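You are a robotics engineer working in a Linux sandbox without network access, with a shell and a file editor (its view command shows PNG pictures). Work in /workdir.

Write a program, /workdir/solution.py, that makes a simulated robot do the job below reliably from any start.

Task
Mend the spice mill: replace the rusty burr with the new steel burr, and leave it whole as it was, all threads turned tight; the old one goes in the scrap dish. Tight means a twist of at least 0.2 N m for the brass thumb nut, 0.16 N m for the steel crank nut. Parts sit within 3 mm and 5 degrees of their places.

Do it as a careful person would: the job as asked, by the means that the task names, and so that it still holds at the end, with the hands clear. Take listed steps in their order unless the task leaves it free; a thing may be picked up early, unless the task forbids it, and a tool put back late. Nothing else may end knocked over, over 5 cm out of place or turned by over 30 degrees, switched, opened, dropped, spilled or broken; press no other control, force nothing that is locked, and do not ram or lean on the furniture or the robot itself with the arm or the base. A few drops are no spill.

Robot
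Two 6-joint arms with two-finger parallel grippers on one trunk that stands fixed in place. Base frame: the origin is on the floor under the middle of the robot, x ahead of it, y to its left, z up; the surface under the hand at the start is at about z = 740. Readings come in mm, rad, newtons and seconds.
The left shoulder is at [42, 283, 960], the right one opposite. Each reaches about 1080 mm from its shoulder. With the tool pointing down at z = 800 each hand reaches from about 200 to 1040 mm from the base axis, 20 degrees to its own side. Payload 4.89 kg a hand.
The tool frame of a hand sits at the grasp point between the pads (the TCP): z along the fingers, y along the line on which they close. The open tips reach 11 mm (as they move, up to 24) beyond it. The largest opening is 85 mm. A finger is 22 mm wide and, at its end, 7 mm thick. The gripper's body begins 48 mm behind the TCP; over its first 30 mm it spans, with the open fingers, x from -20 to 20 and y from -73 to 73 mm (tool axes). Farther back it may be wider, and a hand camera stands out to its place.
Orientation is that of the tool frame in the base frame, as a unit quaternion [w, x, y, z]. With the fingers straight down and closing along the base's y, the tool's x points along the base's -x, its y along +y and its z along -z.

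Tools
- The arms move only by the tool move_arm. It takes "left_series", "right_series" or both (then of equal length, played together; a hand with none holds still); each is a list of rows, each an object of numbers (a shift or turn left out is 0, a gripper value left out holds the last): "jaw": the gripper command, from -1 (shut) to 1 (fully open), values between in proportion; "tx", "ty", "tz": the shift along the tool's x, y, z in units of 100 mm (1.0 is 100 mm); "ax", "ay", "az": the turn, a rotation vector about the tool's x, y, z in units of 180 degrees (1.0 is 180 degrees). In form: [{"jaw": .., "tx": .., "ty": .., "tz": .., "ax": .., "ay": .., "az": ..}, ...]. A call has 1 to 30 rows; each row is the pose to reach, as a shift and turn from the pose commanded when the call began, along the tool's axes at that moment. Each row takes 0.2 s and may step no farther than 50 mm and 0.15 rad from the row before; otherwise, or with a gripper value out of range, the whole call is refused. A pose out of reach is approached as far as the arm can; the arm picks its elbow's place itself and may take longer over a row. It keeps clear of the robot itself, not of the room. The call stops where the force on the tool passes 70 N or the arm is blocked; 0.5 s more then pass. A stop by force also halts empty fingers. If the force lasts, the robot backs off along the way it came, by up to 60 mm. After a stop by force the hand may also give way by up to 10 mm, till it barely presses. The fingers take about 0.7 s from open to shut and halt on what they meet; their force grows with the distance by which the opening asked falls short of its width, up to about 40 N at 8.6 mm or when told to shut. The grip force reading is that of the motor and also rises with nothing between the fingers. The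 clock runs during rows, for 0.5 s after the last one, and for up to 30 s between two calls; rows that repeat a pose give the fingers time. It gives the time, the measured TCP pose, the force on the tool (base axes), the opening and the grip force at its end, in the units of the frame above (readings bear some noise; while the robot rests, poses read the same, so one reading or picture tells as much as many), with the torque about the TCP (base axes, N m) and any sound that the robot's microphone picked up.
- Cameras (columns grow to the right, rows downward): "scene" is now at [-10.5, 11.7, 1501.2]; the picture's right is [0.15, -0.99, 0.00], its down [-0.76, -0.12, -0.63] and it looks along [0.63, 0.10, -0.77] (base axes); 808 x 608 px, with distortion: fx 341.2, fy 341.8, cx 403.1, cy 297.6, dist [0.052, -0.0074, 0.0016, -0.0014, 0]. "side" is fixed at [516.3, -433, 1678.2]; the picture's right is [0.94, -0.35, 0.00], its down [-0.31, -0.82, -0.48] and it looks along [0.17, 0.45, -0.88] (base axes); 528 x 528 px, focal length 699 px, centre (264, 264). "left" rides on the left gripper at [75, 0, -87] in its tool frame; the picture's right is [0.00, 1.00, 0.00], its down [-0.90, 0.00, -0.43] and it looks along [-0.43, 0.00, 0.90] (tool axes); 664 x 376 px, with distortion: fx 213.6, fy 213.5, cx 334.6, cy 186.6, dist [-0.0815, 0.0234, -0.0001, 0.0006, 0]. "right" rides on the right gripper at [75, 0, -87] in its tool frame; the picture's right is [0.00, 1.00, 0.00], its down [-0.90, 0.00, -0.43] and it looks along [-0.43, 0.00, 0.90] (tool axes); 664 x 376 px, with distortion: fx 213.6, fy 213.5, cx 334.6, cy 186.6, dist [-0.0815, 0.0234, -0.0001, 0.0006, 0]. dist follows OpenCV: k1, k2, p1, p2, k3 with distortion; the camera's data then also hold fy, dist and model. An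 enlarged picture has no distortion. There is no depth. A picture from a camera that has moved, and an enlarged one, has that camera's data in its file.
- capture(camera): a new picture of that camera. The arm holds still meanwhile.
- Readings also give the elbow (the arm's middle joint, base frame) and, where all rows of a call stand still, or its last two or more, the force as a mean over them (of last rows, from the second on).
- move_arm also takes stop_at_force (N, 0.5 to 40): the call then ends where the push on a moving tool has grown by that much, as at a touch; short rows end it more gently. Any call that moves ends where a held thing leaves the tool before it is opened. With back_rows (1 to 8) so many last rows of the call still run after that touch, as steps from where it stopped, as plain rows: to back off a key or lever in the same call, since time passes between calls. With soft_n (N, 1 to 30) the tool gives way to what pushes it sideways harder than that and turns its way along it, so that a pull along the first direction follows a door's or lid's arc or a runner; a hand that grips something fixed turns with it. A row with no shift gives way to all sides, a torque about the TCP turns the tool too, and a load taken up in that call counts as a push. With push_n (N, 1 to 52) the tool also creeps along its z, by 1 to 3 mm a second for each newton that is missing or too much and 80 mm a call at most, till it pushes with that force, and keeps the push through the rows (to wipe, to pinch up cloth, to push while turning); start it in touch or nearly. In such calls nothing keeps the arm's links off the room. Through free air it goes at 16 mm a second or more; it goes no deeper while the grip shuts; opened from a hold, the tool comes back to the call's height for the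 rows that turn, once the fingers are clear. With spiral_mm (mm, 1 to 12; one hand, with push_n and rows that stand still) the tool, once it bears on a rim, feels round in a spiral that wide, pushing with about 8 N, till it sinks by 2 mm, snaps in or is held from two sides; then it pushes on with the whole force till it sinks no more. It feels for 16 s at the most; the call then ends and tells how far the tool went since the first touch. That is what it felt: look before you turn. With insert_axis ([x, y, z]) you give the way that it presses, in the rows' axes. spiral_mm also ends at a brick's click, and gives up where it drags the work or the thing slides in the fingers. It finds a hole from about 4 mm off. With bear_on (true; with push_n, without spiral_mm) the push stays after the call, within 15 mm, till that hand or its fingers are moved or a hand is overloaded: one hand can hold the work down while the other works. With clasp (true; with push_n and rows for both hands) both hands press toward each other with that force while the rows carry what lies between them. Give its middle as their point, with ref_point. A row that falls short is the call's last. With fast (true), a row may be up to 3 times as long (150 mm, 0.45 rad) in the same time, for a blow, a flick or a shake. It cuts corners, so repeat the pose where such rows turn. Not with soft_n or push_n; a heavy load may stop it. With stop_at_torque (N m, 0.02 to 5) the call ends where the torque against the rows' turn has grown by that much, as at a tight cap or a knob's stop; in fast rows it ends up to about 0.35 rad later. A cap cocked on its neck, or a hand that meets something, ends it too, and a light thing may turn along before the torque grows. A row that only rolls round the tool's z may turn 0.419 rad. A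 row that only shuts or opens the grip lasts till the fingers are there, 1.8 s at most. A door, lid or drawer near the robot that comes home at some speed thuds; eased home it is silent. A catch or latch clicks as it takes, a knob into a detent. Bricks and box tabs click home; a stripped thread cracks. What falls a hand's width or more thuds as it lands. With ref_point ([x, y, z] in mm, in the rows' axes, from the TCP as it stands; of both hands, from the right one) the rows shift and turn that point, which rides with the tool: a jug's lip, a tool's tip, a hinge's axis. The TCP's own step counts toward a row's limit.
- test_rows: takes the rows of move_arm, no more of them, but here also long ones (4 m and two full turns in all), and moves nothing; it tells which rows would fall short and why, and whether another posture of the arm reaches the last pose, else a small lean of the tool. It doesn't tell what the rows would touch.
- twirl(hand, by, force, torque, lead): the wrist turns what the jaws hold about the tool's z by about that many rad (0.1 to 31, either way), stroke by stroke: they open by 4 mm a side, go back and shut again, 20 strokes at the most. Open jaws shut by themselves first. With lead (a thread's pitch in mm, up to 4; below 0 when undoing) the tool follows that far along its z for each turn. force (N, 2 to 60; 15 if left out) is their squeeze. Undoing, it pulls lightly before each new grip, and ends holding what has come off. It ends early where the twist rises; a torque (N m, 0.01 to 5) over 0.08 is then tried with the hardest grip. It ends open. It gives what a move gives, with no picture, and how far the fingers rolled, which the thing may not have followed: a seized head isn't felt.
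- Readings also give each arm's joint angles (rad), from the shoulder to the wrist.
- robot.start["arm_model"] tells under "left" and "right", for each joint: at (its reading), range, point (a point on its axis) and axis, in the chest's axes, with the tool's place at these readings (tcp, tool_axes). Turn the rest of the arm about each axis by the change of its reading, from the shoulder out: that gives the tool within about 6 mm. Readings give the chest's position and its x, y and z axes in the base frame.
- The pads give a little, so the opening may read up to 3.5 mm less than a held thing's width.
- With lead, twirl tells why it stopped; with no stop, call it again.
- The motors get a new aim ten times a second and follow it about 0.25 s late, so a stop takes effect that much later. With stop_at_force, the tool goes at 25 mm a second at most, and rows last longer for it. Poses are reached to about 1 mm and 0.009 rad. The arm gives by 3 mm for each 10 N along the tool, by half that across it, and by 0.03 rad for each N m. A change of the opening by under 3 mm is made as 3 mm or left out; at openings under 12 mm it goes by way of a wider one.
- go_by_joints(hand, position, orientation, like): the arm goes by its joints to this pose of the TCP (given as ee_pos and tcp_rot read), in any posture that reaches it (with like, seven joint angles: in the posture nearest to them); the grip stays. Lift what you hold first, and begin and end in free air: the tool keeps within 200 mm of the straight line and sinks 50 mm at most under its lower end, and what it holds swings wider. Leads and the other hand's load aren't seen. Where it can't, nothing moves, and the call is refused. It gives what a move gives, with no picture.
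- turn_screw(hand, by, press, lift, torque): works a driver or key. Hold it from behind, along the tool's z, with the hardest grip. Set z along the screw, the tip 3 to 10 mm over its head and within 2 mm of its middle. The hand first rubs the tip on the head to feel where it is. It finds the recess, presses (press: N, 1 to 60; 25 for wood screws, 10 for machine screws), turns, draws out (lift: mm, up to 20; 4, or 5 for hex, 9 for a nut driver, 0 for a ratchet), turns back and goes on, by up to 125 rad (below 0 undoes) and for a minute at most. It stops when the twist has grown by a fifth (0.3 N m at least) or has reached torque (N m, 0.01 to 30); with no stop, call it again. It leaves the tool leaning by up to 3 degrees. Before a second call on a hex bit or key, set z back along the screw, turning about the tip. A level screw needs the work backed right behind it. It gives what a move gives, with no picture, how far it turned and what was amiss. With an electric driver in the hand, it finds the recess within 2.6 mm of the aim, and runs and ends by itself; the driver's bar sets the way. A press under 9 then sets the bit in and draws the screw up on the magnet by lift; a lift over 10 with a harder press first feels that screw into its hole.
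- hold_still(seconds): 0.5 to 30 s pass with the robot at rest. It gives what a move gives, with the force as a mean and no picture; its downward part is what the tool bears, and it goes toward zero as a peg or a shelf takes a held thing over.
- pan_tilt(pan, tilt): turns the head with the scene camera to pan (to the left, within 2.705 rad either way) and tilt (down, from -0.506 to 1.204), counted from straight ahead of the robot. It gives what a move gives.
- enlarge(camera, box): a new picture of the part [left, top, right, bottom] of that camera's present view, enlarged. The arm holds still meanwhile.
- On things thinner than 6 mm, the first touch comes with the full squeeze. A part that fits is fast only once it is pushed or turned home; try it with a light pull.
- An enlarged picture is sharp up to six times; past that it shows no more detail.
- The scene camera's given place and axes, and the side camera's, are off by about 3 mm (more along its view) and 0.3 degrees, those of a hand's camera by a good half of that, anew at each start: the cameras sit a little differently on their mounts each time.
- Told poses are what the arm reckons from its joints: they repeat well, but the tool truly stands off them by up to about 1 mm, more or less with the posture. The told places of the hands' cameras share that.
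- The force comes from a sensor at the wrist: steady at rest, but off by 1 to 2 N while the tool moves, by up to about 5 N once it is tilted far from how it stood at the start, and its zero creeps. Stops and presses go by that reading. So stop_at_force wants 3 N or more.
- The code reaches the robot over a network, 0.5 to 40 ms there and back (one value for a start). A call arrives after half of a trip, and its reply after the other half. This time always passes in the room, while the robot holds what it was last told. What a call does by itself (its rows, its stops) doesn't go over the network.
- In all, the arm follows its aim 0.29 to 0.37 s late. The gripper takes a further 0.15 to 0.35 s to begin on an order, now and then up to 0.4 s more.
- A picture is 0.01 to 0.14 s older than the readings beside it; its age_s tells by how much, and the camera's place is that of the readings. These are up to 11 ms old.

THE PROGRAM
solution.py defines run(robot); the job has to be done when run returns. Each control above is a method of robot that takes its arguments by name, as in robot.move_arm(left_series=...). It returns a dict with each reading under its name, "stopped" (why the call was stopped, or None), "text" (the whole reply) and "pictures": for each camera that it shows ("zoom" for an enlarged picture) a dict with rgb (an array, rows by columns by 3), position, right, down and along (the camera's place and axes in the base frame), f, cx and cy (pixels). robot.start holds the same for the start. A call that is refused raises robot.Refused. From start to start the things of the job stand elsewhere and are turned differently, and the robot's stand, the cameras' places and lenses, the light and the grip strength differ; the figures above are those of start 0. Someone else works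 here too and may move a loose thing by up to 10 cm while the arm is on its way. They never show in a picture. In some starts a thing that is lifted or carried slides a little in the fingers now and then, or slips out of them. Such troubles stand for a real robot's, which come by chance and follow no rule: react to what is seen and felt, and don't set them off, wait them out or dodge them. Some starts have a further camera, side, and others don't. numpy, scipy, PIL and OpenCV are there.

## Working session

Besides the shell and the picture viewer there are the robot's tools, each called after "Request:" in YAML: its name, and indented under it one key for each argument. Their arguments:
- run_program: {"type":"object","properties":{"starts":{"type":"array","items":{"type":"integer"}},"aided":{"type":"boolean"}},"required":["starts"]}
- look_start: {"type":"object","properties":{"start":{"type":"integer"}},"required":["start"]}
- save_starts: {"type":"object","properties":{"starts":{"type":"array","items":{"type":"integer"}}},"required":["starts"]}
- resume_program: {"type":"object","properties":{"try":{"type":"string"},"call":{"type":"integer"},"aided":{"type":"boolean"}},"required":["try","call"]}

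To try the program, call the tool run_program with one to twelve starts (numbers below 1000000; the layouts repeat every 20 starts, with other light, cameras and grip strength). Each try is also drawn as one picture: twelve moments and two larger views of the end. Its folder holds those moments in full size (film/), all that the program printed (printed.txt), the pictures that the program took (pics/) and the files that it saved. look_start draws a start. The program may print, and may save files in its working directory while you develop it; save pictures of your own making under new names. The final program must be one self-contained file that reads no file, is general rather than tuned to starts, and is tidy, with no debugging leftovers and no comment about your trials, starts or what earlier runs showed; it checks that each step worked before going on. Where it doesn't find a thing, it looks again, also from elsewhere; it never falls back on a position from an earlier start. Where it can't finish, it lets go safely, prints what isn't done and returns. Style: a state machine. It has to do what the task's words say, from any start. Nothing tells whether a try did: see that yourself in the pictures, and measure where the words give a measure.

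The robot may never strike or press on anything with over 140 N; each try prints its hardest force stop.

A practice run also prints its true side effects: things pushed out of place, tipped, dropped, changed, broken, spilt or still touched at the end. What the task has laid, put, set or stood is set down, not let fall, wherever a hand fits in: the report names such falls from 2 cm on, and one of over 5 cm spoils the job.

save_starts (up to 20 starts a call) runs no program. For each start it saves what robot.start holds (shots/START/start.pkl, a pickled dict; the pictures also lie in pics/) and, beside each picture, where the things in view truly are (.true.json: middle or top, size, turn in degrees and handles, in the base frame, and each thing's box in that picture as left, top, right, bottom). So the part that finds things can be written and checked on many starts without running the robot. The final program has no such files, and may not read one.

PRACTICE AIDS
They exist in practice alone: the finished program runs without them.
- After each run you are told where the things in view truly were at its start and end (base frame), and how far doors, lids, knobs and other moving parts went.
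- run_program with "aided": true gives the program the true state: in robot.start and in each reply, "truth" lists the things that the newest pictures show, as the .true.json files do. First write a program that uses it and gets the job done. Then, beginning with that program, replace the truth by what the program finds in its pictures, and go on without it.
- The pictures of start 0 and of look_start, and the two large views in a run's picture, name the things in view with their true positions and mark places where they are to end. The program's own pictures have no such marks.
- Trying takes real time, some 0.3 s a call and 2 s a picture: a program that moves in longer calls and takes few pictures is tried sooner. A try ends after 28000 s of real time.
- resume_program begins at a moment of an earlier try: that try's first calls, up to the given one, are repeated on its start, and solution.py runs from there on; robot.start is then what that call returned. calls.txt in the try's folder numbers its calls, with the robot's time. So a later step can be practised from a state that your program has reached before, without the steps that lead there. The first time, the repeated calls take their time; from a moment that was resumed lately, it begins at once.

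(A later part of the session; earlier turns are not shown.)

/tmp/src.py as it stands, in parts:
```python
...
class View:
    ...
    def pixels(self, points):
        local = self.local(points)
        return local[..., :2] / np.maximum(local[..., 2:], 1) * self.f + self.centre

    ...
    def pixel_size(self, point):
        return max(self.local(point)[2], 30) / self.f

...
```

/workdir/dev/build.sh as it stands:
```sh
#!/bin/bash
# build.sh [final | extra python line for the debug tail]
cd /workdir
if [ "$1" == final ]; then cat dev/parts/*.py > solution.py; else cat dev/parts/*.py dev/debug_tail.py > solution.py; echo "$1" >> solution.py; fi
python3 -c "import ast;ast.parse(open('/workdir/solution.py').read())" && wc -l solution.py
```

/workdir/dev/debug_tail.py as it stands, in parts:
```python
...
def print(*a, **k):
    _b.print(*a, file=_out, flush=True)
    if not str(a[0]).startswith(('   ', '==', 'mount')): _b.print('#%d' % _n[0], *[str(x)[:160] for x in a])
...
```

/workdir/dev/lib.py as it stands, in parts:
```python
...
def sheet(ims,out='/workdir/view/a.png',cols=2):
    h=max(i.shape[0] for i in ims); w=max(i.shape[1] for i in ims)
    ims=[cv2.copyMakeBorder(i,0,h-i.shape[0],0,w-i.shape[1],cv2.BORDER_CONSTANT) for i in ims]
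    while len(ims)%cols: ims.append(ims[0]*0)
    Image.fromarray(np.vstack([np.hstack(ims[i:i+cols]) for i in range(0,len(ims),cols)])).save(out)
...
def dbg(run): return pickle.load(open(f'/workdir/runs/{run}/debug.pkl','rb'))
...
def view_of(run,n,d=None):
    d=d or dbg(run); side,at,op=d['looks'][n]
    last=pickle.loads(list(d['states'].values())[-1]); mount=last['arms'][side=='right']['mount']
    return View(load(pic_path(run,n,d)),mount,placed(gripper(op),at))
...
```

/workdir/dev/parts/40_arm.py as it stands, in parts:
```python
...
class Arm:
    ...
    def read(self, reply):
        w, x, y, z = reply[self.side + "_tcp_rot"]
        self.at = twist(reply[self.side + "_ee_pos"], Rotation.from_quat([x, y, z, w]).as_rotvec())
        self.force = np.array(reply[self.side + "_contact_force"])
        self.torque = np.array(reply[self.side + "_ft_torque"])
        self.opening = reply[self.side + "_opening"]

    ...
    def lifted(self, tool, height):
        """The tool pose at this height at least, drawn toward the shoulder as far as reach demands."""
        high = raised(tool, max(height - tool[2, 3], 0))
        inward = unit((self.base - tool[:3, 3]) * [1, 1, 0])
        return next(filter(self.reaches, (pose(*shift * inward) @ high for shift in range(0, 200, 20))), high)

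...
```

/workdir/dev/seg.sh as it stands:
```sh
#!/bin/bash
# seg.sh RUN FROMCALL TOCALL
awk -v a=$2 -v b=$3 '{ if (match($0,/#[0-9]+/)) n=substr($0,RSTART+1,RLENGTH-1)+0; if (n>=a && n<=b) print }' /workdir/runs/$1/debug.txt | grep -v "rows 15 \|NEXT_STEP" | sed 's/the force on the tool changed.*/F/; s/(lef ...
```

Request:
run_program:
  starts: [0,2,4,6,8,9,11,13,14,16,17,19]
  aided: true

```text
start 0: the program ran to its end; ended at 656 s after 160 calls; force stops 0; side effects: spice crank on the floor; picture: runs/020_start0/film.png
truly, at the start (base frame, mm): wooden spice mill middle [527.0, 77.0, 836.0], turned -109.0 degrees; steel burr middle [571.0, 326.0, 778.0], turned -26.0 degrees; copper hopper middle [527.0, 77.0, 873.0], turned -64.0 degrees; mill crank middle [492.0, 61.0, 925.0], turned -154.0 degrees; brass thumb nut middle [491.0, 151.0, 853.0], turned -109.0 degrees; brass thumb nut middle [562.0, 3.0, 853.0], turned -109.0 degrees; steel crank nut middle [527.0, 77.0, 927.0], turned -109.0 degrees; rusty burr middle [527.0, 77.0, 880.0], turned -154.0 degrees; spice scrap top [657.0, -152.0, 744.0], turned -90.0 degrees; spice mill drawer middle [504.0, 85.0, 774.0], slid to 0.0 (shut 0.0, open 70.0); spare part board middle [684.0, 320.0, 750.0], turned -94.0 degrees
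truly, at the end (base frame, mm): wooden spice mill middle [527.0, 78.0, 836.0], turned -110.0 degrees; steel burr middle [571.0, 326.0, 778.0], turned -26.0 degrees; copper hopper middle [527.0, 78.0, 873.0], turned -65.0 degrees; mill crank middle [39.0, -311.0, 14.0], turned 168.0 degrees; brass thumb nut middle [492.0, 152.0, 853.0], turned -110.0 degrees; brass thumb nut middle [562.0, 4.0, 853.0], turned -110.0 degrees; steel crank nut middle [717.0, 2.0, 747.0], turned 176.0 degrees; rusty burr middle [527.0, 78.0, 880.0], turned -65.0 degrees; spice scrap top [657.0, -152.0, 744.0], turned -90.0 degrees
truly, parts that move: spice mill drawer slides from 0 (shut) to 70 (open) mm: 0 at the start, 0 to 0 on the way, 0 at the end
#64 crank: forced drop
#160 Stopped: the crank can't be found
#160 Not done: crank set aside
#160 Not done: brass thumb nut set aside
#160 Not done: brass thumb nut set aside
#160 Not done: hopper set aside
#160 Not done: rusty burr put in the scrap dish
#160 Not done: steel burr fitted to the mill
#160 Not done: hopper fitted to the mill
#160 Not done: brass thumb nut fitted to the mill
#160 Not done: brass thumb nut fitted to the mill
#160 Not done: crank fitted to the mill
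#160 Not done: steel crank nut fitted to the mill
#160 END real 2292s sim 656s

start 2: the program ran to its end; ended at 1711 s after 702 calls; force stops 0; side effects: spice crank was dropped, not set down; spice top nut was dropped, not set down; picture: runs/020_start2/film.png
truly, at the start (base frame, mm): wooden spice mill middle [382.0, 7.0, 836.0], turned -103.0 degrees; steel burr middle [548.0, 340.0, 786.0], turned -117.0 degrees; copper hopper middle [382.0, 7.0, 873.0], turned -58.0 degrees; mill crank middle [349.0, -14.0, 925.0], turned -148.0 degrees; brass thumb nut middle [339.0, 76.0, 853.0], turned -103.0 degrees; brass thumb nut middle [426.0, -63.0, 853.0], turned -103.0 degrees; steel crank nut middle [382.0, 7.0, 927.0], turned -103.0 degrees; rusty burr middle [382.0, 7.0, 880.0], turned -148.0 degrees; spice scrap top [574.0, -188.0, 744.0], turned -90.0 degrees; spare part board middle [534.0, 289.0, 750.0], turned -101.0 degrees; spice mill leaflet middle [772.0, 54.0, 873.0], turned -91.0 degrees; scrap dish middle [574.0, -188.0, 752.0], turned -90.0 degrees
truly, at the end (base frame, mm): wooden spice mill middle [382.0, 9.0, 836.0], turned -104.0 degrees; steel burr middle [382.0, 8.0, 880.0], turned 31.0 degrees; copper hopper middle [383.0, 9.0, 873.0], turned -59.0 degrees; mill crank middle [349.0, -12.0, 925.0], turned -149.0 degrees; brass thumb nut middle [340.0, 79.0, 853.0], turned 129.0 degrees; brass thumb nut middle [425.0, -61.0, 853.0], turned -171.0 degrees; steel crank nut middle [382.0, 9.0, 927.0], turned 82.0 degrees; rusty burr middle [571.0, -190.0, 782.0], turned 35.0 degrees; spice scrap top [574.0, -188.0, 744.0], turned -90.0 degrees; striped t-shirt middle [624.0, 626.0, 771.0], its own corners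 (two of the hem, then the upper outer ends) [[658.0, 598.0, 742.0], [600.0, 609.0, 741.0], [538.0, 594.0, 741.0], [672.0, 663.0, 741.0]], the middle of its top edge [560.0, 645.0, 759.0], 20% lying open
truly, parts that move: spice mill drawer slides from 0 (shut) to 70 (open) mm: 0 at the start, 0 to 0 on the way, 0 at the end
#49 steel crank nut: forced drop
#81 crank: forced drop
#158 brass thumb nut: forced drop
#255 brass thumb nut: forced drop
#406 crank: forced drop
#470 crank: forced drop
#702 The mill is mended.
#702 END real 2659s sim 1711s

start 4: the program ran to its end; ended at 965 s after 487 calls; force stops 0; side effects: none; picture: runs/020_start4/film.png
truly, at the start (base frame, mm): wooden spice mill middle [512.0, 100.0, 836.0], turned -102.0 degrees; steel burr middle [679.0, 407.0, 786.0], turned 111.0 degrees; copper hopper middle [512.0, 100.0, 873.0], turned -57.0 degrees; mill crank middle [479.0, 78.0, 925.0], turned -147.0 degrees; brass thumb nut middle [467.0, 168.0, 853.0], turned -102.0 degrees; brass thumb nut middle [557.0, 31.0, 853.0], turned -102.0 degrees; steel crank nut middle [512.0, 100.0, 927.0], turned -102.0 degrees; rusty burr middle [512.0, 100.0, 880.0], turned -147.0 degrees; spice scrap top [722.0, -65.0, 744.0], turned -61.0 degrees; spice mill drawer middle [488.0, 105.0, 774.0], slid to 0.0 (shut 0.0, open 70.0); scrap dish middle [722.0, -65.0, 752.0], turned -61.0 degrees
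truly, at the end (base frame, mm): wooden spice mill middle [513.0, 101.0, 836.0], turned -101.0 degrees; steel burr middle [513.0, 100.0, 880.0], turned 35.0 degrees; copper hopper middle [513.0, 100.0, 873.0], turned -56.0 degrees; mill crank middle [660.0, 115.0, 758.0], turned 92.0 degrees; brass thumb nut middle [583.0, 298.0, 748.0], turned -87.0 degrees; brass thumb nut middle [560.0, 33.0, 853.0], turned -119.0 degrees; steel crank nut middle [722.0, 297.0, 747.0], turned 24.0 degrees; rusty burr middle [717.0, -60.0, 782.0], turned 43.0 degrees; spice scrap top [722.0, -65.0, 744.0], turned -61.0 degrees
truly, parts that move: spice mill drawer slides from 0 (shut) to 70 (open) mm: 0 at the start, 0 to 0 on the way, 0 at the end
#49 steel crank nut: forced drop
#87 crank: forced drop
#103 crank: forced drop
#146 brass thumb nut: it slipped out of the fingers
#198 hopper: forced drop
#335 brass thumb nut: it went past its seat
#367 brass thumb nut: it slipped out of the fingers
#397 brass thumb nut: it went past its seat
#414 brass thumb nut: forced drop
#451 brass thumb nut: it went past its seat
#473 brass thumb nut: it went past its seat
#487 Stopped: it went past its seat
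#487 Not done: brass thumb nut fitted to the mill
#487 Not done: crank fitted to the mill
#487 Not done: steel crank nut fitted to the mill
#487 END real 1676s sim 965s

start 6: the program ran to its end; ended at 957 s after 421 calls; force stops 0; side effects: none; picture: runs/020_start6/film.png
truly, at the start (base frame, mm): wooden spice mill middle [434.0, 55.0, 836.0], turned -124.0 degrees; steel burr middle [707.0, 353.0, 753.0], turned -100.0 degrees; copper hopper middle [434.0, 55.0, 873.0], turned -79.0 degrees; mill crank middle [396.0, 47.0, 925.0], turned -169.0 degrees; brass thumb nut middle [418.0, 135.0, 853.0], turned -124.0 degrees; brass thumb nut middle [450.0, -26.0, 853.0], turned -124.0 degrees; steel crank nut middle [434.0, 55.0, 927.0], turned -124.0 degrees; rusty burr middle [434.0, 55.0, 880.0], turned -169.0 degrees; spice scrap top [600.0, -157.0, 744.0], turned -68.0 degrees; spare part board middle [599.0, 405.0, 750.0], turned -94.0 degrees; scrap dish middle [600.0, -157.0, 752.0], turned -68.0 degrees; spice mill leaflet middle [843.0, 150.0, 873.0], turned -95.0 degrees
truly, at the end (base frame, mm): wooden spice mill middle [434.0, 56.0, 836.0], turned -123.0 degrees; steel burr middle [433.0, 56.0, 880.0], turned -77.0 degrees; copper hopper middle [433.0, 56.0, 873.0], turned -79.0 degrees; mill crank middle [395.0, 47.0, 925.0], turned -167.0 degrees; brass thumb nut middle [417.0, 136.0, 853.0], turned -89.0 degrees; brass thumb nut middle [450.0, -25.0, 853.0], turned 176.0 degrees; steel crank nut middle [434.0, 56.0, 927.0], turned 155.0 degrees; rusty burr middle [602.0, -158.0, 782.0], turned -11.0 degrees; spice scrap top [600.0, -157.0, 744.0], turned -68.0 degrees; striped t-shirt middle [674.0, 676.0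, 771.0], its own corners (two of the hem, then the upper outer ends) [[708.0, 648.0, 742.0], [650.0, 659.0, 741.0], [588.0, 644.0, 741.0], [722.0, 713.0, 741.0]], the middle of its top edge [610.0, 695.0, 759.0], 20% lying open
truly, parts that move: spice mill drawer slides from 0 (shut) to 70 (open) mm: 0 at the start, 0 to 0 on the way, 0 at the end
#97 brass thumb nut: forced drop
#149 hopper: forced drop
#238 steel burr: forced drop
#421 The mill is mended.
#421 END real 1298s sim 957s

start 8: the program ran to its end; ended at 640 s after 149 calls; force stops 0; side effects: none; picture: runs/020_start8/film.png
truly, at the start (base frame, mm): wooden spice mill middle [601.0, 231.0, 836.0], turned -98.0 degrees; steel burr middle [544.0, 519.0, 778.0], turned -140.0 degrees; copper hopper middle [601.0, 231.0, 873.0], turned -53.0 degrees; mill crank middle [570.0, 208.0, 925.0], turned -143.0 degrees; brass thumb nut middle [551.0, 297.0, 853.0], turned -98.0 degrees; brass thumb nut middle [651.0, 166.0, 853.0], turned -98.0 degrees; steel crank nut middle [601.0, 231.0, 927.0], turned -98.0 degrees; rusty burr middle [601.0, 231.0, 880.0], turned -143.0 degrees; spice scrap top [638.0, -32.0, 744.0], turned -99.0 degrees; spare part board middle [602.0, 409.0, 750.0], turned -74.0 degrees; spice mill drawer middle [577.0, 235.0, 774.0], slid to 0.0 (shut 0.0, open 70.0)
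truly, at the end (base frame, mm): wooden spice mill middle [601.0, 232.0, 836.0], turned -98.0 degrees; steel burr middle [544.0, 519.0, 778.0], turned -140.0 degrees; copper hopper middle [601.0, 232.0, 873.0], turned -53.0 degrees; mill crank middle [633.0, 190.0, 907.0], turned -53.0 degrees; brass thumb nut middle [551.0, 297.0, 853.0], turned -98.0 degrees; brass thumb nut middle [651.0, 166.0, 853.0], turned -98.0 degrees; steel crank nut middle [460.0, 76.0, 747.0], turned 167.0 degrees; rusty burr middle [601.0, 232.0, 880.0], turned -53.0 degrees; spice scrap top [638.0, -32.0, 744.0], turned -99.0 degrees
truly, parts that move: spice mill drawer slides from 0 (shut) to 70 (open) mm: 0 at the start, 0 to 0 on the way, 0 at the end
#62 crank: forced drop
#149 Stopped: the crank can't be found
#149 Not done: crank set aside
#149 Not done: brass thumb nut set aside
#149 Not done: brass thumb nut set aside
#149 Not done: hopper set aside
#149 Not done: rusty burr put in the scrap dish
#149 Not done: steel burr fitted to the mill
#149 Not done: hopper fitted to the mill
#149 Not done: brass thumb nut fitted to the mill
#149 Not done: brass thumb nut fitted to the mill
#149 Not done: crank fitted to the mill
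#149 Not done: steel crank nut fitted to the mill
#149 END real 2304s sim 640s

start 9: the program ran to its end; ended at 596 s after 159 calls; force stops 0; side effects: none; picture: runs/020_start9/film.png
truly, at the start (base frame, mm): wooden spice mill middle [432.0, 5.0, 836.0], turned -116.0 degrees; steel burr middle [608.0, 369.0, 778.0], turned -11.0 degrees; copper hopper middle [432.0, 5.0, 873.0], turned -71.0 degrees; mill crank middle [396.0, -8.0, 925.0], turned -161.0 degrees; brass thumb nut middle [406.0, 83.0, 853.0], turned -116.0 degrees; brass thumb nut middle [459.0, -72.0, 853.0], turned -116.0 degrees; steel crank nut middle [432.0, 5.0, 927.0], turned -116.0 degrees; rusty burr middle [432.0, 5.0, 880.0], turned -161.0 degrees; spice scrap top [558.0, -203.0, 744.0], turned -93.0 degrees; scrap dish middle [558.0, -203.0, 752.0], turned -93.0 degrees; spare part board middle [574.0, 233.0, 750.0], turned -55.0 degrees
truly, at the end (base frame, mm): wooden spice mill middle [433.0, 5.0, 836.0], turned -116.0 degrees; steel burr middle [608.0, 369.0, 778.0], turned -11.0 degrees; copper hopper middle [433.0, 5.0, 873.0], turned -71.0 degrees; mill crank middle [446.0, -45.0, 907.0], turned -68.0 degrees; brass thumb nut middle [406.0, 83.0, 853.0], turned -116.0 degrees; brass thumb nut middle [460.0, -72.0, 853.0], turned -116.0 degrees; steel crank nut middle [689.0, 79.0, 747.0], turned -42.0 degrees; rusty burr middle [433.0, 5.0, 880.0], turned -70.0 degrees; spice scrap top [558.0, -203.0, 744.0], turned -93.0 degrees; striped t-shirt middle [624.0, 626.0, 771.0], its own corners (two of the hem, then the upper outer ends) [[658.0, 598.0, 742.0], [600.0, 609.0, 741.0], [538.0, 594.0, 741.0], [672.0, 663.0, 741.0]], the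 middle of its top edge [560.0, 645.0, 759.0], 20% lying open
truly, parts that move: spice mill drawer slides from 0 (shut) to 70 (open) mm: 0 at the start, 0 to 0 on the way, 0 at the end
#50 steel crank nut: forced drop
#74 crank: forced drop
#159 Stopped: the crank can't be found
#159 Not done: crank set aside
#159 Not done: brass thumb nut set aside
#159 Not done: brass thumb nut set aside
#159 Not done: hopper set aside
#159 Not done: rusty burr put in the scrap dish
#159 Not done: steel burr fitted to the mill
#159 Not done: hopper fitted to the mill
#159 Not done: brass thumb nut fitted to the mill
#159 Not done: brass thumb nut fitted to the mill
#159 Not done: crank fitted to the mill
#159 Not done: steel crank nut fitted to the mill
#159 END real 2077s sim 596s

start 11: the program ran to its end; ended at 844 s after 268 calls; force stops 0; side effects: spice hopper on the floor; spice nut was dropped, not set down; spice hopper was dropped, not set down; spice top nut was dropped, not set down; spice crank was dropped, not set down; picture: runs/020_start11/film.png
truly, at the start (base frame, mm): wooden spice mill middle [480.0, -1.0, 836.0], turned -116.0 degrees; steel burr middle [624.0, 373.0, 786.0], turned 69.0 degrees; copper hopper middle [480.0, -1.0, 873.0], turned -71.0 degrees; mill crank middle [444.0, -14.0, 925.0], turned -161.0 degrees; brass thumb nut middle [454.0, 76.0, 853.0], turned -116.0 degrees; brass thumb nut middle [507.0, -79.0, 853.0], turned -116.0 degrees; steel crank nut middle [480.0, -1.0, 927.0], turned -116.0 degrees; rusty burr middle [480.0, -1.0, 880.0], turned -161.0 degrees; spice scrap top [648.0, -153.0, 744.0], turned -90.0 degrees
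truly, at the end (base frame, mm): wooden spice mill middle [480.0, -1.0, 836.0], turned -117.0 degrees; steel burr middle [624.0, 373.0, 786.0], turned 69.0 degrees; copper hopper middle [269.0, -145.0, 34.0], turned 77.0 degrees; mill crank middle [560.0, -95.0, 754.0], turned 86.0 degrees; brass thumb nut middle [401.0, 78.0, 748.0], turned 155.0 degrees; brass thumb nut middle [684.0, 30.0, 748.0], turned 179.0 degrees; steel crank nut middle [653.0, 223.0, 747.0], turned -128.0 degrees; rusty burr middle [479.0, -2.0, 880.0], turned 19.0 degrees; spice scrap top [648.0, -153.0, 744.0], turned -90.0 degrees
truly, parts that move: spice mill drawer slides from 0 (shut) to 70 (open) mm: 0 at the start, 0 to 0 on the way, 0 at the end
#50 steel crank nut: forced drop
#78 crank: forced drop
#116 brass thumb nut: forced drop
#177 hopper: forced drop
#197 hopper: forced drop
#268 Stopped: the hopper can't be found
#268 Not done: hopper set aside
#268 Not done: rusty burr put in the scrap dish
#268 Not done: steel burr fitted to the mill
#268 Not done: hopper fitted to the mill
#268 Not done: brass thumb nut fitted to the mill
#268 Not done: brass thumb nut fitted to the mill
#268 Not done: crank fitted to the mill
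#268 Not done: steel crank nut fitted to the mill
#268 END real 2302s sim 844s

start 13: the program ran to its end; ended at 1166 s after 575 calls; force stops 0; side effects: none; picture: runs/020_start13/film.png
truly, at the start (base frame, mm): wooden spice mill middle [368.0, 77.0, 836.0], turned -126.0 degrees; steel burr middle [491.0, 376.0, 786.0], turned -145.0 degrees; copper hopper middle [368.0, 77.0, 873.0], turned -81.0 degrees; mill crank middle [329.0, 71.0, 925.0], turned -171.0 degrees; brass thumb nut middle [355.0, 158.0, 853.0], turned -126.0 degrees; brass thumb nut middle [380.0, -4.0, 853.0], turned -126.0 degrees; steel crank nut middle [368.0, 77.0, 927.0], turned -126.0 degrees; rusty burr middle [368.0, 77.0, 880.0], turned -171.0 degrees; spice scrap top [479.0, -132.0, 744.0], turned -63.0 degrees; scrap dish middle [479.0, -132.0, 752.0], turned -63.0 degrees; spice mill drawer middle [348.0, 91.0, 774.0], slid to 0.0 (shut 0.0, open 70.0); spare part board middle [492.0, 338.0, 750.0], turned -100.0 degrees; spice mill leaflet middle [725.0, 112.0, 873.0], turned -74.0 degrees
truly, at the end (base frame, mm): wooden spice mill middle [353.0, 76.0, 836.0], turned -105.0 degrees; steel burr middle [353.0, 75.0, 880.0], turned -150.0 degrees; copper hopper middle [353.0, 75.0, 873.0], turned -60.0 degrees; mill crank middle [386.0, -305.0, 748.0], turned -78.0 degrees; brass thumb nut middle [550.0, 14.0, 748.0], turned -138.0 degrees; brass thumb nut middle [522.0, 194.0, 748.0], turned 34.0 degrees; steel crank nut middle [355.0, 285.0, 747.0], turned 10.0 degrees; rusty burr middle [481.0, -131.0, 782.0], turned 38.0 degrees; spice scrap top [479.0, -132.0, 744.0], turned -63.0 degrees; striped t-shirt middle [574.0, 676.0, 771.0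], its own corners (two of the hem, then the upper outer ends) [[608.0, 648.0, 742.0], [550.0, 659.0, 741.0], [488.0, 644.0, 741.0], [622.0, 713.0, 741.0]], the middle of its top edge [510.0, 695.0, 759.0], 20% lying open
truly, parts that move: spice mill drawer slides from 0 (shut) to 70 (open) mm: 0 at the start, 0 to 0.3 on the way, 0.3 at the end
#48 steel crank nut: forced drop
#65 steel crank nut: it slipped out of the fingers
#121 crank: forced drop
#219 brass thumb nut: forced drop
#251 hopper: forced drop
#271 hopper: forced drop
#298 rusty burr: forced drop
#394 brass thumb nut: forced drop
#433 brass thumb nut: it went past its seat
#455 brass thumb nut: it went past its seat
#477 brass thumb nut: it went past its seat
#499 brass thumb nut: it went past its seat
#521 brass thumb nut: it went past its seat
#543 brass thumb nut: it went past its seat
#565 brass thumb nut: it went past its seat
#575 Stopped: it went past its seat
#575 Not done: brass thumb nut fitted to the mill
#575 Not done: brass thumb nut fitted to the mill
#575 Not done: crank fitted to the mill
#575 Not done: steel crank nut fitted to the mill
#575 END real 2164s sim 1166s

start 14: the program ran to its end; ended at 316 s after 147 calls; force stops 0; side effects: none; picture: runs/020_start14/film.png
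truly, at the start (base frame, mm): wooden spice mill middle [362.0, 219.0, 836.0], turned -83.0 degrees; steel burr middle [558.0, 327.0, 786.0], turned -30.0 degrees; copper hopper middle [362.0, 219.0, 873.0], turned -38.0 degrees; mill crank middle [339.0, 188.0, 925.0], turned -128.0 degrees; brass thumb nut middle [298.0, 269.0, 853.0], turned -83.0 degrees; brass thumb nut middle [427.0, 169.0, 853.0], turned -83.0 degrees; steel crank nut middle [362.0, 219.0, 927.0], turned -83.0 degrees; rusty burr middle [362.0, 219.0, 880.0], turned -128.0 degrees; spice scrap top [550.0, -209.0, 744.0], turned -64.0 degrees; striped t-shirt middle [624.0, 626.0, 771.0], its own corners (two of the hem, then the upper outer ends) [[658.0, 598.0, 742.0], [600.0, 609.0, 741.0], [538.0, 594.0, 741.0], [672.0, 663.0, 741.0]], the middle of its top edge [560.0, 645.0, 759.0], 20% lying open; scrap dish middle [550.0, -209.0, 752.0], turned -64.0 degrees; spice mill leaflet middle [793.0, -41.0, 873.0], turned -91.0 degrees
truly, at the end (base frame, mm): wooden spice mill middle [362.0, 219.0, 836.0], turned -83.0 degrees; steel burr middle [558.0, 327.0, 786.0], turned -30.0 degrees; copper hopper middle [362.0, 219.0, 873.0], turned -38.0 degrees; mill crank middle [338.0, 188.0, 924.0], turned -128.0 degrees; brass thumb nut middle [297.0, 269.0, 853.0], turned -83.0 degrees; brass thumb nut middle [427.0, 169.0, 853.0], turned -83.0 degrees; steel crank nut middle [397.0, 208.0, 895.0], turned -109.0 degrees; rusty burr middle [362.0, 219.0, 880.0], turned -128.0 degrees; spice scrap top [550.0, -209.0, 744.0], turned -64.0 degrees; striped t-shirt middle [624.0, 626.0, 771.0], its own corners (two of the hem, then the upper outer ends) [[658.0, 598.0, 742.0], [600.0, 609.0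, 741.0], [538.0, 594.0, 741.0], [672.0, 663.0, 741.0]], the middle of its top edge [560.0, 645.0, 759.0], 20% lying open
truly, parts that move: spice mill drawer slides from 0 (shut) to 70 (open) mm: 0 at the start, 0 to 0 on the way, 0 at the end
#48 steel crank nut: forced drop
#147 Stopped: the steel crank nut can't be found
#147 Not done: steel crank nut set aside
#147 Not done: crank set aside
#147 Not done: brass thumb nut set aside
#147 Not done: brass thumb nut set aside
#147 Not done: hopper set aside
#147 Not done: rusty burr put in the scrap dish
#147 Not done: steel burr fitted to the mill
#147 Not done: hopper fitted to the mill
#147 Not done: brass thumb nut fitted to the mill
#147 Not done: brass thumb nut fitted to the mill
#147 Not done: crank fitted to the mill
#147 Not done: steel crank nut fitted to the mill
#147 END real 774s sim 316s

start 16: the program ran to its end; ended at 319 s after 148 calls; force stops 0; side effects: none; picture: runs/020_start16/film.png
truly, at the start (base frame, mm): wooden spice mill middle [514.0, -48.0, 836.0], turned -71.0 degrees; steel burr middle [614.0, 252.0, 782.0], turned -55.0 degrees; copper hopper middle [514.0, -48.0, 873.0], turned -26.0 degrees; mill crank middle [497.0, -83.0, 925.0], turned -116.0 degrees; brass thumb nut middle [440.0, -13.0, 853.0], turned -71.0 degrees; brass thumb nut middle [588.0, -84.0, 853.0], turned -71.0 degrees; steel crank nut middle [514.0, -48.0, 927.0], turned -71.0 degrees; rusty burr middle [514.0, -48.0, 880.0], turned -116.0 degrees; spice scrap top [648.0, -257.0, 744.0], turned -86.0 degrees; spice mill drawer middle [491.0, -56.0, 774.0], slid to 0.0 (shut 0.0, open 70.0); spare part board middle [667.0, 308.0, 750.0], turned -118.0 degrees; spice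 mill leaflet middle [874.0, 1.0, 873.0], turned -96.0 degrees; scrap dish middle [648.0, -257.0, 752.0], turned -86.0 degrees
truly, at the end (base frame, mm): wooden spice mill middle [514.0, -48.0, 836.0], turned -71.0 degrees; steel burr middle [614.0, 252.0, 782.0], turned -55.0 degrees; copper hopper middle [514.0, -48.0, 873.0], turned -26.0 degrees; mill crank middle [496.0, -83.0, 924.0], turned -116.0 degrees; brass thumb nut middle [440.0, -13.0, 853.0], turned -71.0 degrees; brass thumb nut middle [588.0, -84.0, 853.0], turned -71.0 degrees; steel crank nut middle [533.0, -27.0, 891.0], turned -89.0 degrees; rusty burr middle [514.0, -48.0, 880.0], turned -116.0 degrees; spice scrap top [648.0, -257.0, 744.0], turned -86.0 degrees
truly, parts that move: spice mill drawer slides from 0 (shut) to 70 (open) mm: 0 at the start, 0 to 0 on the way, 0 at the end
#49 steel crank nut: forced drop
#148 Stopped: the steel crank nut can't be found
#148 Not done: steel crank nut set aside
#148 Not done: crank set aside
#148 Not done: brass thumb nut set aside
#148 Not done: brass thumb nut set aside
#148 Not done: hopper set aside
#148 Not done: rusty burr put in the scrap dish
#148 Not done: steel burr fitted to the mill
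#148 Not done: hopper fitted to the mill
#148 Not done: brass thumb nut fitted to the mill
#148 Not done: brass thumb nut fitted to the mill
#148 Not done: crank fitted to the mill
#148 Not done: steel crank nut fitted to the mill
#148 END real 820s sim 319s

start 17: the program ran to its end; ended at 1251 s after 507 calls; force stops 0; side effects: spice top nut was dropped, not set down; spice crank was dropped, not set down; spice nut was dropped, not set down; picture: runs/020_start17/film.png
truly, at the start (base frame, mm): wooden spice mill middle [425.0, 87.0, 836.0], turned -84.0 degrees; steel burr middle [610.0, 375.0, 786.0], turned -76.0 degrees; copper hopper middle [425.0, 87.0, 873.0], turned -39.0 degrees; mill crank middle [401.0, 56.0, 925.0], turned -129.0 degrees; brass thumb nut middle [361.0, 138.0, 853.0], turned -84.0 degrees; brass thumb nut middle [489.0, 35.0, 853.0], turned -84.0 degrees; steel crank nut middle [425.0, 87.0, 927.0], turned -84.0 degrees; rusty burr middle [425.0, 87.0, 880.0], turned -129.0 degrees; spice scrap top [584.0, -130.0, 744.0], turned -121.0 degrees; spare part board middle [572.0, 343.0, 750.0], turned -124.0 degrees; spice mill drawer middle [401.0, 84.0, 774.0], slid to 0.0 (shut 0.0, open 70.0); scrap dish middle [584.0, -130.0, 752.0], turned -121.0 degrees
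truly, at the end (base frame, mm): wooden spice mill middle [425.0, 85.0, 836.0], turned -84.0 degrees; steel burr middle [424.0, 85.0, 880.0], turned 52.0 degrees; copper hopper middle [424.0, 86.0, 873.0], turned -38.0 degrees; mill crank middle [400.0, 55.0, 925.0], turned -128.0 degrees; brass thumb nut middle [360.0, 136.0, 853.0], turned -134.0 degrees; brass thumb nut middle [489.0, 34.0, 853.0], turned -139.0 degrees; steel crank nut middle [425.0, 85.0, 927.0], turned -35.0 degrees; rusty burr middle [583.0, -127.0, 782.0], turned 49.0 degrees; spice scrap top [584.0, -130.0, 744.0], turned -121.0 degrees; striped t-shirt middle [674.0, 676.0, 771.0], its own corners (two of the hem, then the upper outer ends) [[708.0, 648.0, 742.0], [650.0, 659.0, 741.0], [588.0, 644.0, 741.0], [722.0, 713.0, 741.0]], the middle of its top edge [610.0, 695.0, 759.0], 20% lying open
truly, parts that move: spice mill drawer slides from 0 (shut) to 70 (open) mm: 0 at the start, 0 to 0 on the way, 0 at the end
#49 steel crank nut: forced drop
#112 brass thumb nut: forced drop
#163 hopper: forced drop
#238 hopper: forced drop
#353 crank: forced drop
#397 crank: forced drop
#429 crank: the left arm fell 135 mm short
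#432 crank: the left arm fell 120 mm short
#507 The mill is mended.
#507 END real 2152s sim 1251s

start 19: the program ran to its end; ended at 695 s after 200 calls; force stops 0; side effects: none; picture: runs/020_start19/film.png
truly, at the start (base frame, mm): wooden spice mill middle [433.0, 130.0, 836.0], turned -84.0 degrees; steel burr middle [563.0, 321.0, 778.0], turned -13.0 degrees; copper hopper middle [433.0, 130.0, 873.0], turned -39.0 degrees; mill crank middle [408.0, 99.0, 925.0], turned -129.0 degrees; brass thumb nut middle [370.0, 182.0, 853.0], turned -84.0 degrees; brass thumb nut middle [497.0, 78.0, 853.0], turned -84.0 degrees; steel crank nut middle [433.0, 130.0, 927.0], turned -84.0 degrees; rusty burr middle [433.0, 130.0, 880.0], turned -129.0 degrees; spice scrap top [546.0, -43.0, 744.0], turned -96.0 degrees; scrap dish middle [546.0, -43.0, 752.0], turned -96.0 degrees; spice mill leaflet middle [800.0, 105.0, 873.0], turned -95.0 degrees; spice mill drawer middle [409.0, 127.0, 774.0], slid to 0.0 (shut 0.0, open 70.0); spare part board middle [533.0, 440.0, 750.0], turned -67.0 degrees
truly, at the end (base frame, mm): wooden spice mill middle [433.0, 130.0, 836.0], turned -84.0 degrees; steel burr middle [563.0, 321.0, 778.0], turned -13.0 degrees; copper hopper middle [433.0, 130.0, 873.0], turned -39.0 degrees; mill crank middle [624.0, 80.0, 756.0], turned 68.0 degrees; brass thumb nut middle [370.0, 182.0, 853.0], turned -84.0 degrees; brass thumb nut middle [497.0, 78.0, 853.0], turned -84.0 degrees; steel crank nut middle [400.0, -74.0, 754.0], turned 162.0 degrees; rusty burr middle [434.0, 130.0, 880.0], turned -39.0 degrees; spice scrap top [546.0, -43.0, 744.0], turned -96.0 degrees; striped t-shirt middle [624.0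, 726.0, 771.0], its own corners (two of the hem, then the upper outer ends) [[658.0, 698.0, 742.0], [600.0, 709.0, 741.0], [538.0, 694.0, 741.0], [672.0, 763.0, 741.0]], the middle of its top edge [560.0, 745.0, 759.0], 20% lying open; spare part board middle [533.0, 440.0, 750.0], turned -67.0 degrees
truly, parts that move: spice mill drawer slides from 0 (shut) to 70 (open) mm: 0 at the start, 0 to 0 on the way, 0 at the end
#53 steel crank nut: forced drop
#104 crank: forced drop
#200 Stopped: the crank can't be found
#200 Not done: crank set aside
#200 Not done: brass thumb nut set aside
#200 Not done: brass thumb nut set aside
#200 Not done: hopper set aside
#200 Not done: rusty burr put in the scrap dish
#200 Not done: steel burr fitted to the mill
#200 Not done: hopper fitted to the mill
#200 Not done: brass thumb nut fitted to the mill
#200 Not done: brass thumb nut fitted to the mill
#200 Not done: crank fitted to the mill
#200 Not done: steel crank nut fitted to the mill
#200 END real 2266s sim 695s
```

```bash
cd /workdir
cat > dev/drops.sh <<'E'
#!/bin/bash
for f in /workdir/runs/$1_*/debug.txt; do echo "--- $(basename $(dirname $f))"; awk '/^== /{match($0,/#[0-9]+/); n=substr($0,RSTART)} /DROP|HUNT/{split(n,a," "); print a[1], $0} /^[a-zA-Z]/ && !/forced|^Not done|^mount|^END/{print "   !", $0}' $f | tail -n +2 | sed 's/   */ /g; s/brass thumb/brass/; s/steel crank/steel/; s/\. / /g; s/\.\]/]/g' | awk '/DROP/{d=$4" "$8; next} {print (d?"drop "d" ":"") $0; d=""}' | cut -c1-${2:-210}; done
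E
chmod +x dev/drops.sh; dev/drops.sh 020
```

```text
--- 020_start0
drop 70 974.2 #66 HUNT crank 440s None middle None mill [526 78] TRUE [(39, -311, 14, 'y168 t90')]
 ! Stopped: the crank can't be found
--- 020_start11
drop 29 896.7 #52 HUNT steel nut 18s (652.0 222.9 740.0 y0.1 t0.0) middle [652 223 747] mill [479 -2] TRUE [(653, 223, 747, 'y-128 t0')]
drop 81 972.7 #80 HUNT crank 43s (501.3 -152.2 754.9 y68.6 t75.2) middle [ 530 -122 756] mill [479 -2] TRUE [(533, -121, 756, 'y69 t75')]
drop 25 932.0 #118 HUNT brass nut 28s (400.1 77.3 740.0 y4.7 t0.0) middle [400 77 748] mill [479 -2] TRUE [(401, 78, 748, 'y155 t0'), (507, -79, 853, 'y-116 t0')]
drop 69 1019.7 #179 HUNT hopper 8s on mill middle [478 -2 874] mill [478 -2] TRUE [(479, -1, 873, 'y-71 t0')]
drop 122 1017.6 #199 HUNT hopper 324s None middle None mill [479 -1] TRUE [(269, -145, 34, 'y77 t150')]
 ! Stopped: the hopper can't be found
--- 020_start13
drop 25 982.2 #50 HUNT steel nut 7s on mill middle [367 77 934] mill [367 77] TRUE [(368, 77, 934, 'y-131 t0')]
 ! steel nut: it slipped out of the fingers
#67 HUNT steel nut 37s (359.2 15.3 842.5 y-0.1 t0.0) middle [359 15 850] mill [352 74] TRUE [(359, 16, 849, 'y-22 t0')]
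drop 59 974.0 #123 HUNT crank 124s (469.9 -137.7 748.8 y5.4 t18.5) middle [ 500 -135 777] mill [353 75] TRUE [(508, -134, 750, 'y5 t167')]
drop 25 932.3 #221 HUNT brass nut 6s on mill middle [395 4 858] mill [353 75] TRUE [(550, 14, 748, 'y-138 t0'), (395, 4, 859, 'y-56 t0')]
drop 104 1019.2 #253 HUNT hopper 8s on mill middle [352 75 873] mill [352 75] TRUE [(354, 76, 873, 'y-60 t0')]
drop 218 1019.3 #273 HUNT hopper 44s (417.8 366.2 769.2 y-82.3 t73.7) middle [418 385 782] mill [353 75] TRUE [(427, 396, 779, 'y-15 t73')]
drop 161 855.0 #300 HUNT rusty burr 22s (481.3 -130.9 743.6 y30.8 t0.0) middle [ 481 -131 782] mill [353 75] TRUE [(481, -131, 782, 'y31 t0')]
#372 HUNT brass nut 16s (429.0 202.3 740.0 y0.7 t0.0) middle [429 202 748] mill [353 75] TRUE [(550, 14, 748, 'y-138 t0'), (429, 202, 748, 'y-73 t0')]
drop 40 914.1 #396 HUNT brass nut 27s (398.6 177.3 740.0 y-7.6 t0.0) middle [399 177 748] mill [352 75] TRUE [(550, 14, 748, 'y-138 t0'), (399, 177, 748, 'y-27 t180')]
 ! brass nut: it went past its seat
 ! brass nut: it went past its seat
 ! brass nut: it went past its seat
 ! brass nut: it went past its seat
 ! brass nut: it went past its seat
 ! brass nut: it went past its seat
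 ! brass nut: it went past its seat
 ! Stopped: it went past its seat
--- 020_start14
drop 32 983.0 #50 HUNT steel nut 156s None middle None mill [363 219] TRUE [(397, 208, 895, 'y-109 t3')]
 ! Stopped: the steel nut can't be found
--- 020_start16
drop 30 982.9 #51 HUNT steel nut 157s None middle None mill [513 -48] TRUE [(533, -27, 891, 'y-89 t1')]
 ! Stopped: the steel nut can't be found
--- 020_start17
drop 57 983.6 #51 HUNT steel nut 28s (558.8 114.1 740.0 y-10.9 t0.0) middle [559 114 747] mill [426 85] TRUE [(558, 115, 747, 'y-105 t0')]
drop 58 867.4 #114 HUNT brass nut 15s (625.1 30.0 740.0 y3.1 t0.0) middle [625 30 748] mill [426 85] TRUE [(624, 31, 748, 'y-94 t0'), (489, 35, 853, 'y-83 t0')]
drop 69 1019.6 #165 HUNT hopper 9s on mill middle [425 84 873] mill [425 84] TRUE [(425, 86, 873, 'y-39 t0')]
drop 37 950.0 #240 HUNT hopper 43s (446.6 -274.0 740.0 y-11.1 t0.0) middle [ 447 -274 771] mill [425 84] TRUE [(446, -272, 771, 'y-101 t0')]
drop 350 979.6 #355 HUNT crank 116s (426.7 206.6 755.5 y110.9 t90.2) middle [397 236 756] mill [425 84] TRUE [(396, 238, 754, 'y110 t90')]
drop 116 820.3 #400 HUNT crank 80s (427.6 241.0 754.6 y144.9 t75.6) middle [388 255 756] mill [425 84] TRUE [(385, 251, 756, 'y144 t75')]
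 ! crank: the left arm fell 135 mm short
 ! crank: the left arm fell 120 mm short
 ! The mill is mended.
--- 020_start19
drop 47 983.6 #55 HUNT steel nut 17s (492.9 166.7 856.9 y0.2 t179.5) middle [493 167 850] mill [434 131] TRUE [(492, 165, 849, 'y34 t180')]
#81 HUNT steel nut 17s (399.0 -79.3 753.9 y72.8 t90.0) middle [402 -72 754] mill [434 131] TRUE [(400, -74, 754, 'y162 t90')]
drop 36 975.2 #106 HUNT crank 385s None middle None mill [433 130] TRUE [(624, 80, 756, 'y68 t75')]
 ! Stopped: the crank can't be found
--- 020_start2
drop 93 983.2 #51 HUNT steel nut 29s (593.0 57.6 754.2 y-2.1 t179.4) middle [593 58 747] mill [382 6] TRUE [(593, 59, 747, 'y-26 t180')]
drop 81 973.3 #83 HUNT crank 114s (646.0 -61.2 740.0 y88.8 t0.0) middle [646 -24 758] mill [382 6] TRUE [(646, -21, 758, 'y89 t0')]
drop 25 907.1 #160 HUNT brass nut 6s on mill middle [426 -64 858] mill [382 6] TRUE [(446, -194, 748, 'y-170 t0'), (426, -63, 859, 'y-57 t0')]
drop 89 928.4 #257 HUNT brass nut 17s (536.0 151.1 740.0 y-1.0 t0.0) middle [536 151 748] mill [383 6] TRUE [(446, -194, 748, 'y-170 t0'), (535, 152, 748, 'y-116 t0')]
#310 HUNT brass nut 18s (497.3 -148.6 740.0 y-1.5 t0.0) middle [ 497 -149 748] mill [383 6] TRUE [(497, -147, 748, 'y-167 t0'), (427, -62, 853, 'y-170 t0')]
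drop 111 981.3 #408 HUNT crank 135s (335.9 -338.8 740.0 y56.5 t0.0) middle [ 356 -308 758] mill [382 9] TRUE [(357, -307, 758, 'y57 t0')]
drop 111 980.3 #472 HUNT crank 94s (245.9 -211.5 755.5 y3.3 t90.4) middle [ 284 -225 755] mill [382 9] TRUE [(286, -227, 754, 'y4 t90')]
#514 HUNT crank 44s (316.8 250.0 740.0 y8.2 t0.0) middle [354 254 758] mill [382 9] TRUE [(354, 256, 758, 'y8 t0')]
#573 HUNT steel nut 111s (576.2 81.3 753.5 y124.7 t90.0) middle [581 75 753] mill [382 8] TRUE [(580, 77, 754, 'y37 t90')]
 ! The mill is mended.
--- 020_start4
drop 70 983.1 #51 HUNT steel nut 34s (721.2 298.8 754.4 y-8.5 t179.4) middle [721 299 747] mill [512 102] TRUE [(722, 297, 747, 'y24 t180')]
drop 18 974.9 #89 HUNT crank 7s (511.3 101.6 915.0 y32.1 t17.4) middle [545 123 911] mill [512 102] TRUE [(546, 123, 920, 'y32 t20')]
drop 36 997.9 #105 HUNT crank 74s (661.7 78.5 740.0 y92.6 t0.0) middle [661 116 758] mill [512 102] TRUE [(660, 115, 758, 'y92 t0')]
 ! brass nut: it slipped out of the fingers
#148 HUNT brass nut 17s (497.4 258.9 740.0 y8.7 t0.0) middle [497 259 748] mill [512 101] TRUE [(498, 257, 748, 'y-141 t180'), (556, 31, 853, 'y-102 t0')]
drop 86 1019.1 #200 HUNT hopper 7s on mill middle [512 102 873] mill [512 102] TRUE [(513, 101, 873, 'y-57 t0')]
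 ! brass nut: it went past its seat
#346 HUNT brass nut 17s (528.1 -102.4 740.0 y0.6 t0.0) middle [ 528 -102 748] mill [514 102] TRUE [(527, -105, 748, 'y-146 t180'), (560, 33, 853, 'y-119 t0')]
 ! brass nut: it slipped out of the fingers
#369 HUNT brass nut 16s (526.6 -98.9 740.0 y0.5 t0.0) middle [526 -99 748] mill [514 102] TRUE [(526, -101, 748, 'y-148 t180'), (560, 33, 853, 'y-119 t0')]
 ! brass nut: it went past its seat
drop 45 928.7 #416 HUNT brass nut 16s (583.6 301.9 740.0 y1.2 t0.0) middle [583 302 748] mill [514 102] TRUE [(584, 300, 748, 'y-95 t180'), (560, 33, 853, 'y-119 t0')]
 ! brass nut: it went past its seat
 ! brass nut: it went past its seat
 ! Stopped: it went past its seat
--- 020_start6
drop 69 908.5 #99 HUNT brass nut 17s (452.6 193.3 740.0 y-1.5 t0.0) middle [452 193 748] mill [434 55] TRUE [(452, 192, 748, 'y-108 t0'), (450, -25, 853, 'y-124 t0')]
drop 35 984.9 #151 HUNT hopper 8s on mill middle [434 56 873] mill [434 56] TRUE [(434, 56, 873, 'y-78 t0')]
#201 HUNT steel burr 27s (434.9 349.9 759.4 y-1.2 t98.1) middle [445 318 759] mill [434 56] TRUE [(451, 314, 753, 'y-153 t97')]
drop 74 984.1 #240 HUNT steel burr 24s (642.0 1.3 740.0 y-38.4 t0.0) middle [642 1 778] mill [434 56] TRUE [(642, 0, 778, 'y142 t0')]
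 ! The mill is mended.
--- 020_start8
drop 36 974.4 #64 HUNT crank 425s None middle None mill [602 232] TRUE [(633, 190, 907, 'y-53 t58')]
 ! Stopped: the crank can't be found
--- 020_start9
drop 87 839.4 #52 HUNT steel nut 17s (690.6 80.0 754.1 y0.1 t179.3) middle [691 80 747] mill [434 6] TRUE [(689, 79, 747, 'y-42 t180')]
drop 36 975.3 #76 HUNT crank 363s None middle None mill [433 5] TRUE [(446, -45, 907, 'y-68 t58')]
 ! Stopped: the crank can't be found
```

```bash
cd /workdir; dev/seg.sh 020_start4 148 170 170 | head -20; dev/seg.sh 020_start4 326 336 170; dev/seg.sh 020_start6 99 118 170 | grep -v "^   #" | head; python3 - <<'E'
exec(open('/workdir/dev/lib.py').read())
ims=[]
for run,lo,hi,P in (('020_start4',158,172,(498,257,748)),('020_start6',108,124,(452,192,748))):
    d=dbg(run); ns=[n for n in d['looks'] if lo<=n<=hi and np.linalg.norm(d['looks'][n][1][:3,3]-P)<120][:4]; print(ns)
    for n in ns:
        v=view_of(run,n,d); c=v.pixels(np.array(P,float)).astype(int); h=int(22/v.pixel_size(np.array(P,float)))
        ims.append(cv2.resize(v.rgb[max(c[1]-h,0):c[1]+h,c[0]-h:c[0]+h],(280,280),interpolation=cv2.INTER_CUBIC))
    while len(ims)%4: ims.append(ims[0]*0)
sheet(ims,cols=4)
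E
```

```text
== LOCATE brass thumb nut #148 382s cpu 176
   search BRASS_NUT 3s ['(497.2 258.1 736.9 y0.5 t2.2) 0.79/0.78', '(497.7 258.3 738.7 y-2.8 t1.6) 0.77/0.76', '(720.6 299.0 737.9 y0.0 t0.3) 0.61/0.59'] pics [150, 152, 
   fit BRASS_NUT (497.5 258.9 736.8 y8.7 t0.4) sup 0.62/0.61 d [ 0.3   0.81 -0.06] dyaw 8.2 pics [157, 159, 161]
   search BRASS_NUT 1s ['(497.5 258.9 736.9 y6.0 t0.4) 0.61/0.59', '(490.0 255.1 748.3 y-141.6 t84.3) 0.40/0.39', '(502.9 264.4 749.7 y-142.3 t95.0) 0.39/0.37'] pics [157
   is_twin brass thumb nut (497.5 258.9 736.8 y8.7 t0.4) [-0.05  0.02 -0.62] False
   fit BRASS_NUT (497.4 258.9 736.8 y8.7 t0.0) sup 0.63/0.61 d [-0.08  0.03 -0.05] dyaw -0.0 pics [157, 159, 161]
   HUNT brass thumb nut 17s (497.4 258.9 740.0 y8.7 t0.0) middle [497. 259. 748.] mill [512. 101.] TRUE [(498, 257, 748, 'y-141 t180'), (556, 31, 853, 'y-102 t0')]
== APPROACH brass thumb nut #161 399s cpu 182
   grasp left TABLE (557.4 32.8 870.0 y176.7 t0.0) w 26 rest tilt 0 place lean 0
   fit MILL (511.4 102.0 740.0 y33.2 t0.0) sup 0.71/0.67 d [-0.57  0.53  0.  ] dyaw -0.3 pics [165]
   #167 411s l rows 7 {'saf': 6} (556.5 33.4 869.9 y176.4 t0.2) w -2.75 F [-0.1 -0.3  0.9] Tz 0.00 op 34.8 
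== UNSCREW brass thumb nut #167 411s cpu 183
== FIT_IN brass thumb nut #327 724s cpu 200
   held brass thumb nut d [-0.22  0.33  0.04] turn [0.   0.01 0.  ] sup 0.57 pic 330 
   fit MILL (513.9 102.2 740.0 y34.6 t0.0) sup 0.71/0.67 d [ 1.21 -0.38 -0.  ] dyaw -0.1 pics [330]
   #332 734s l rows 4 {'saf': 4.0} (467.9 168.9 882.9 y12.3 t0.1) w 0.48 F [-0.4 -0.5  0.8] Tz 0.00 op 25.2 row 4 : F
   held brass thumb nut d [-0.15 -0.03  0.3 ] turn [-0.    0.01 -0.  ] sup 0.62 pic 333 
   #334 740s l rows 3 {'push_n': 6, 'spiral_mm': 4} (464.8 169.3 870.0 y12.3 t0.2) w 0.49 F [ 0.3 -1.   1.1] Tz 0.00 op 25.2 row 3 : it sank and bears again, or is held f
   #335 741s l rows 1 {'saf': 4.0} (464.8 169.3 870.0 y12.3 t0.2) w 0.49 F [ 0.3 -1.   1.2] Tz 0.00 op 25.2 row 1 : F
brass thumb nut: it went past its seat
== RECOVER brass thumb nut #335 741s cpu 201
== SET_DOWN brass thumb nut #336 743s cpu 201
   held brass thumb nut d [-5.49 -0.51 -5.73] turn [ -0.07 -44.61  -0.15] sup 0.59 pic 339 SLID
== LOCATE brass thumb nut #99 272s cpu 82
   search BRASS_NUT 3s ['(452.5 193.1 740.3 y-0.5 t1.2) 0.86/0.85', '(452.5 193.3 741.8 y0.9 t1.1) 0.84/0.83', '(636.8 93.3 744.8 y-1.4 t2.2) 0.54/0.51'] pics [101, 103, 
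   fit BRASS_NUT (452.4 193.3 739.9 y-1.5 t0.7) sup 0.78/0.77 d [-0.06  0.19 -0.38] dyaw -1.0 pics [108, 110, 112]
   search BRASS_NUT 1s ['(452.5 193.4 739.9 y-0.3 t0.5) 0.78/0.77', '(458.2 199.0 752.1 y-138.0 t94.4) 0.38/0.35', '(457.0 193.0 751.0 y165.3 t91.4) 0.36/0.33'] pics [108
   is_twin brass thumb nut (452.4 193.3 739.9 y-1.5 t0.7) [ 0.19  0.16 -0.36] False
   fit BRASS_NUT (452.6 193.3 739.9 y-1.5 t0.0) sup 0.78/0.77 d [ 0.19  0.01 -0.02] dyaw -0.0 pics [108, 110, 112]
   HUNT brass thumb nut 17s (452.6 193.3 740.0 y-1.5 t0.0) middle [452. 193. 748.] mill [434.  55.] TRUE [(452, 192, 748, 'y-108 t0'), (450, -25, 853, 'y-124 t0')]
== APPROACH brass thumb nut #112 289s cpu 88
   grasp left TABLE (449.6 -25.3 870.0 y166.6 t0.0) w 26 rest tilt 0 place lean 0
   fit MILL (433.8 56.2 740.0 y11.2 t0.0) sup 0.75/0.74 d [ 0.09  0.79 -0.  ] dyaw 0.0 pics [116]
[159, 161]
[108, 112]
```

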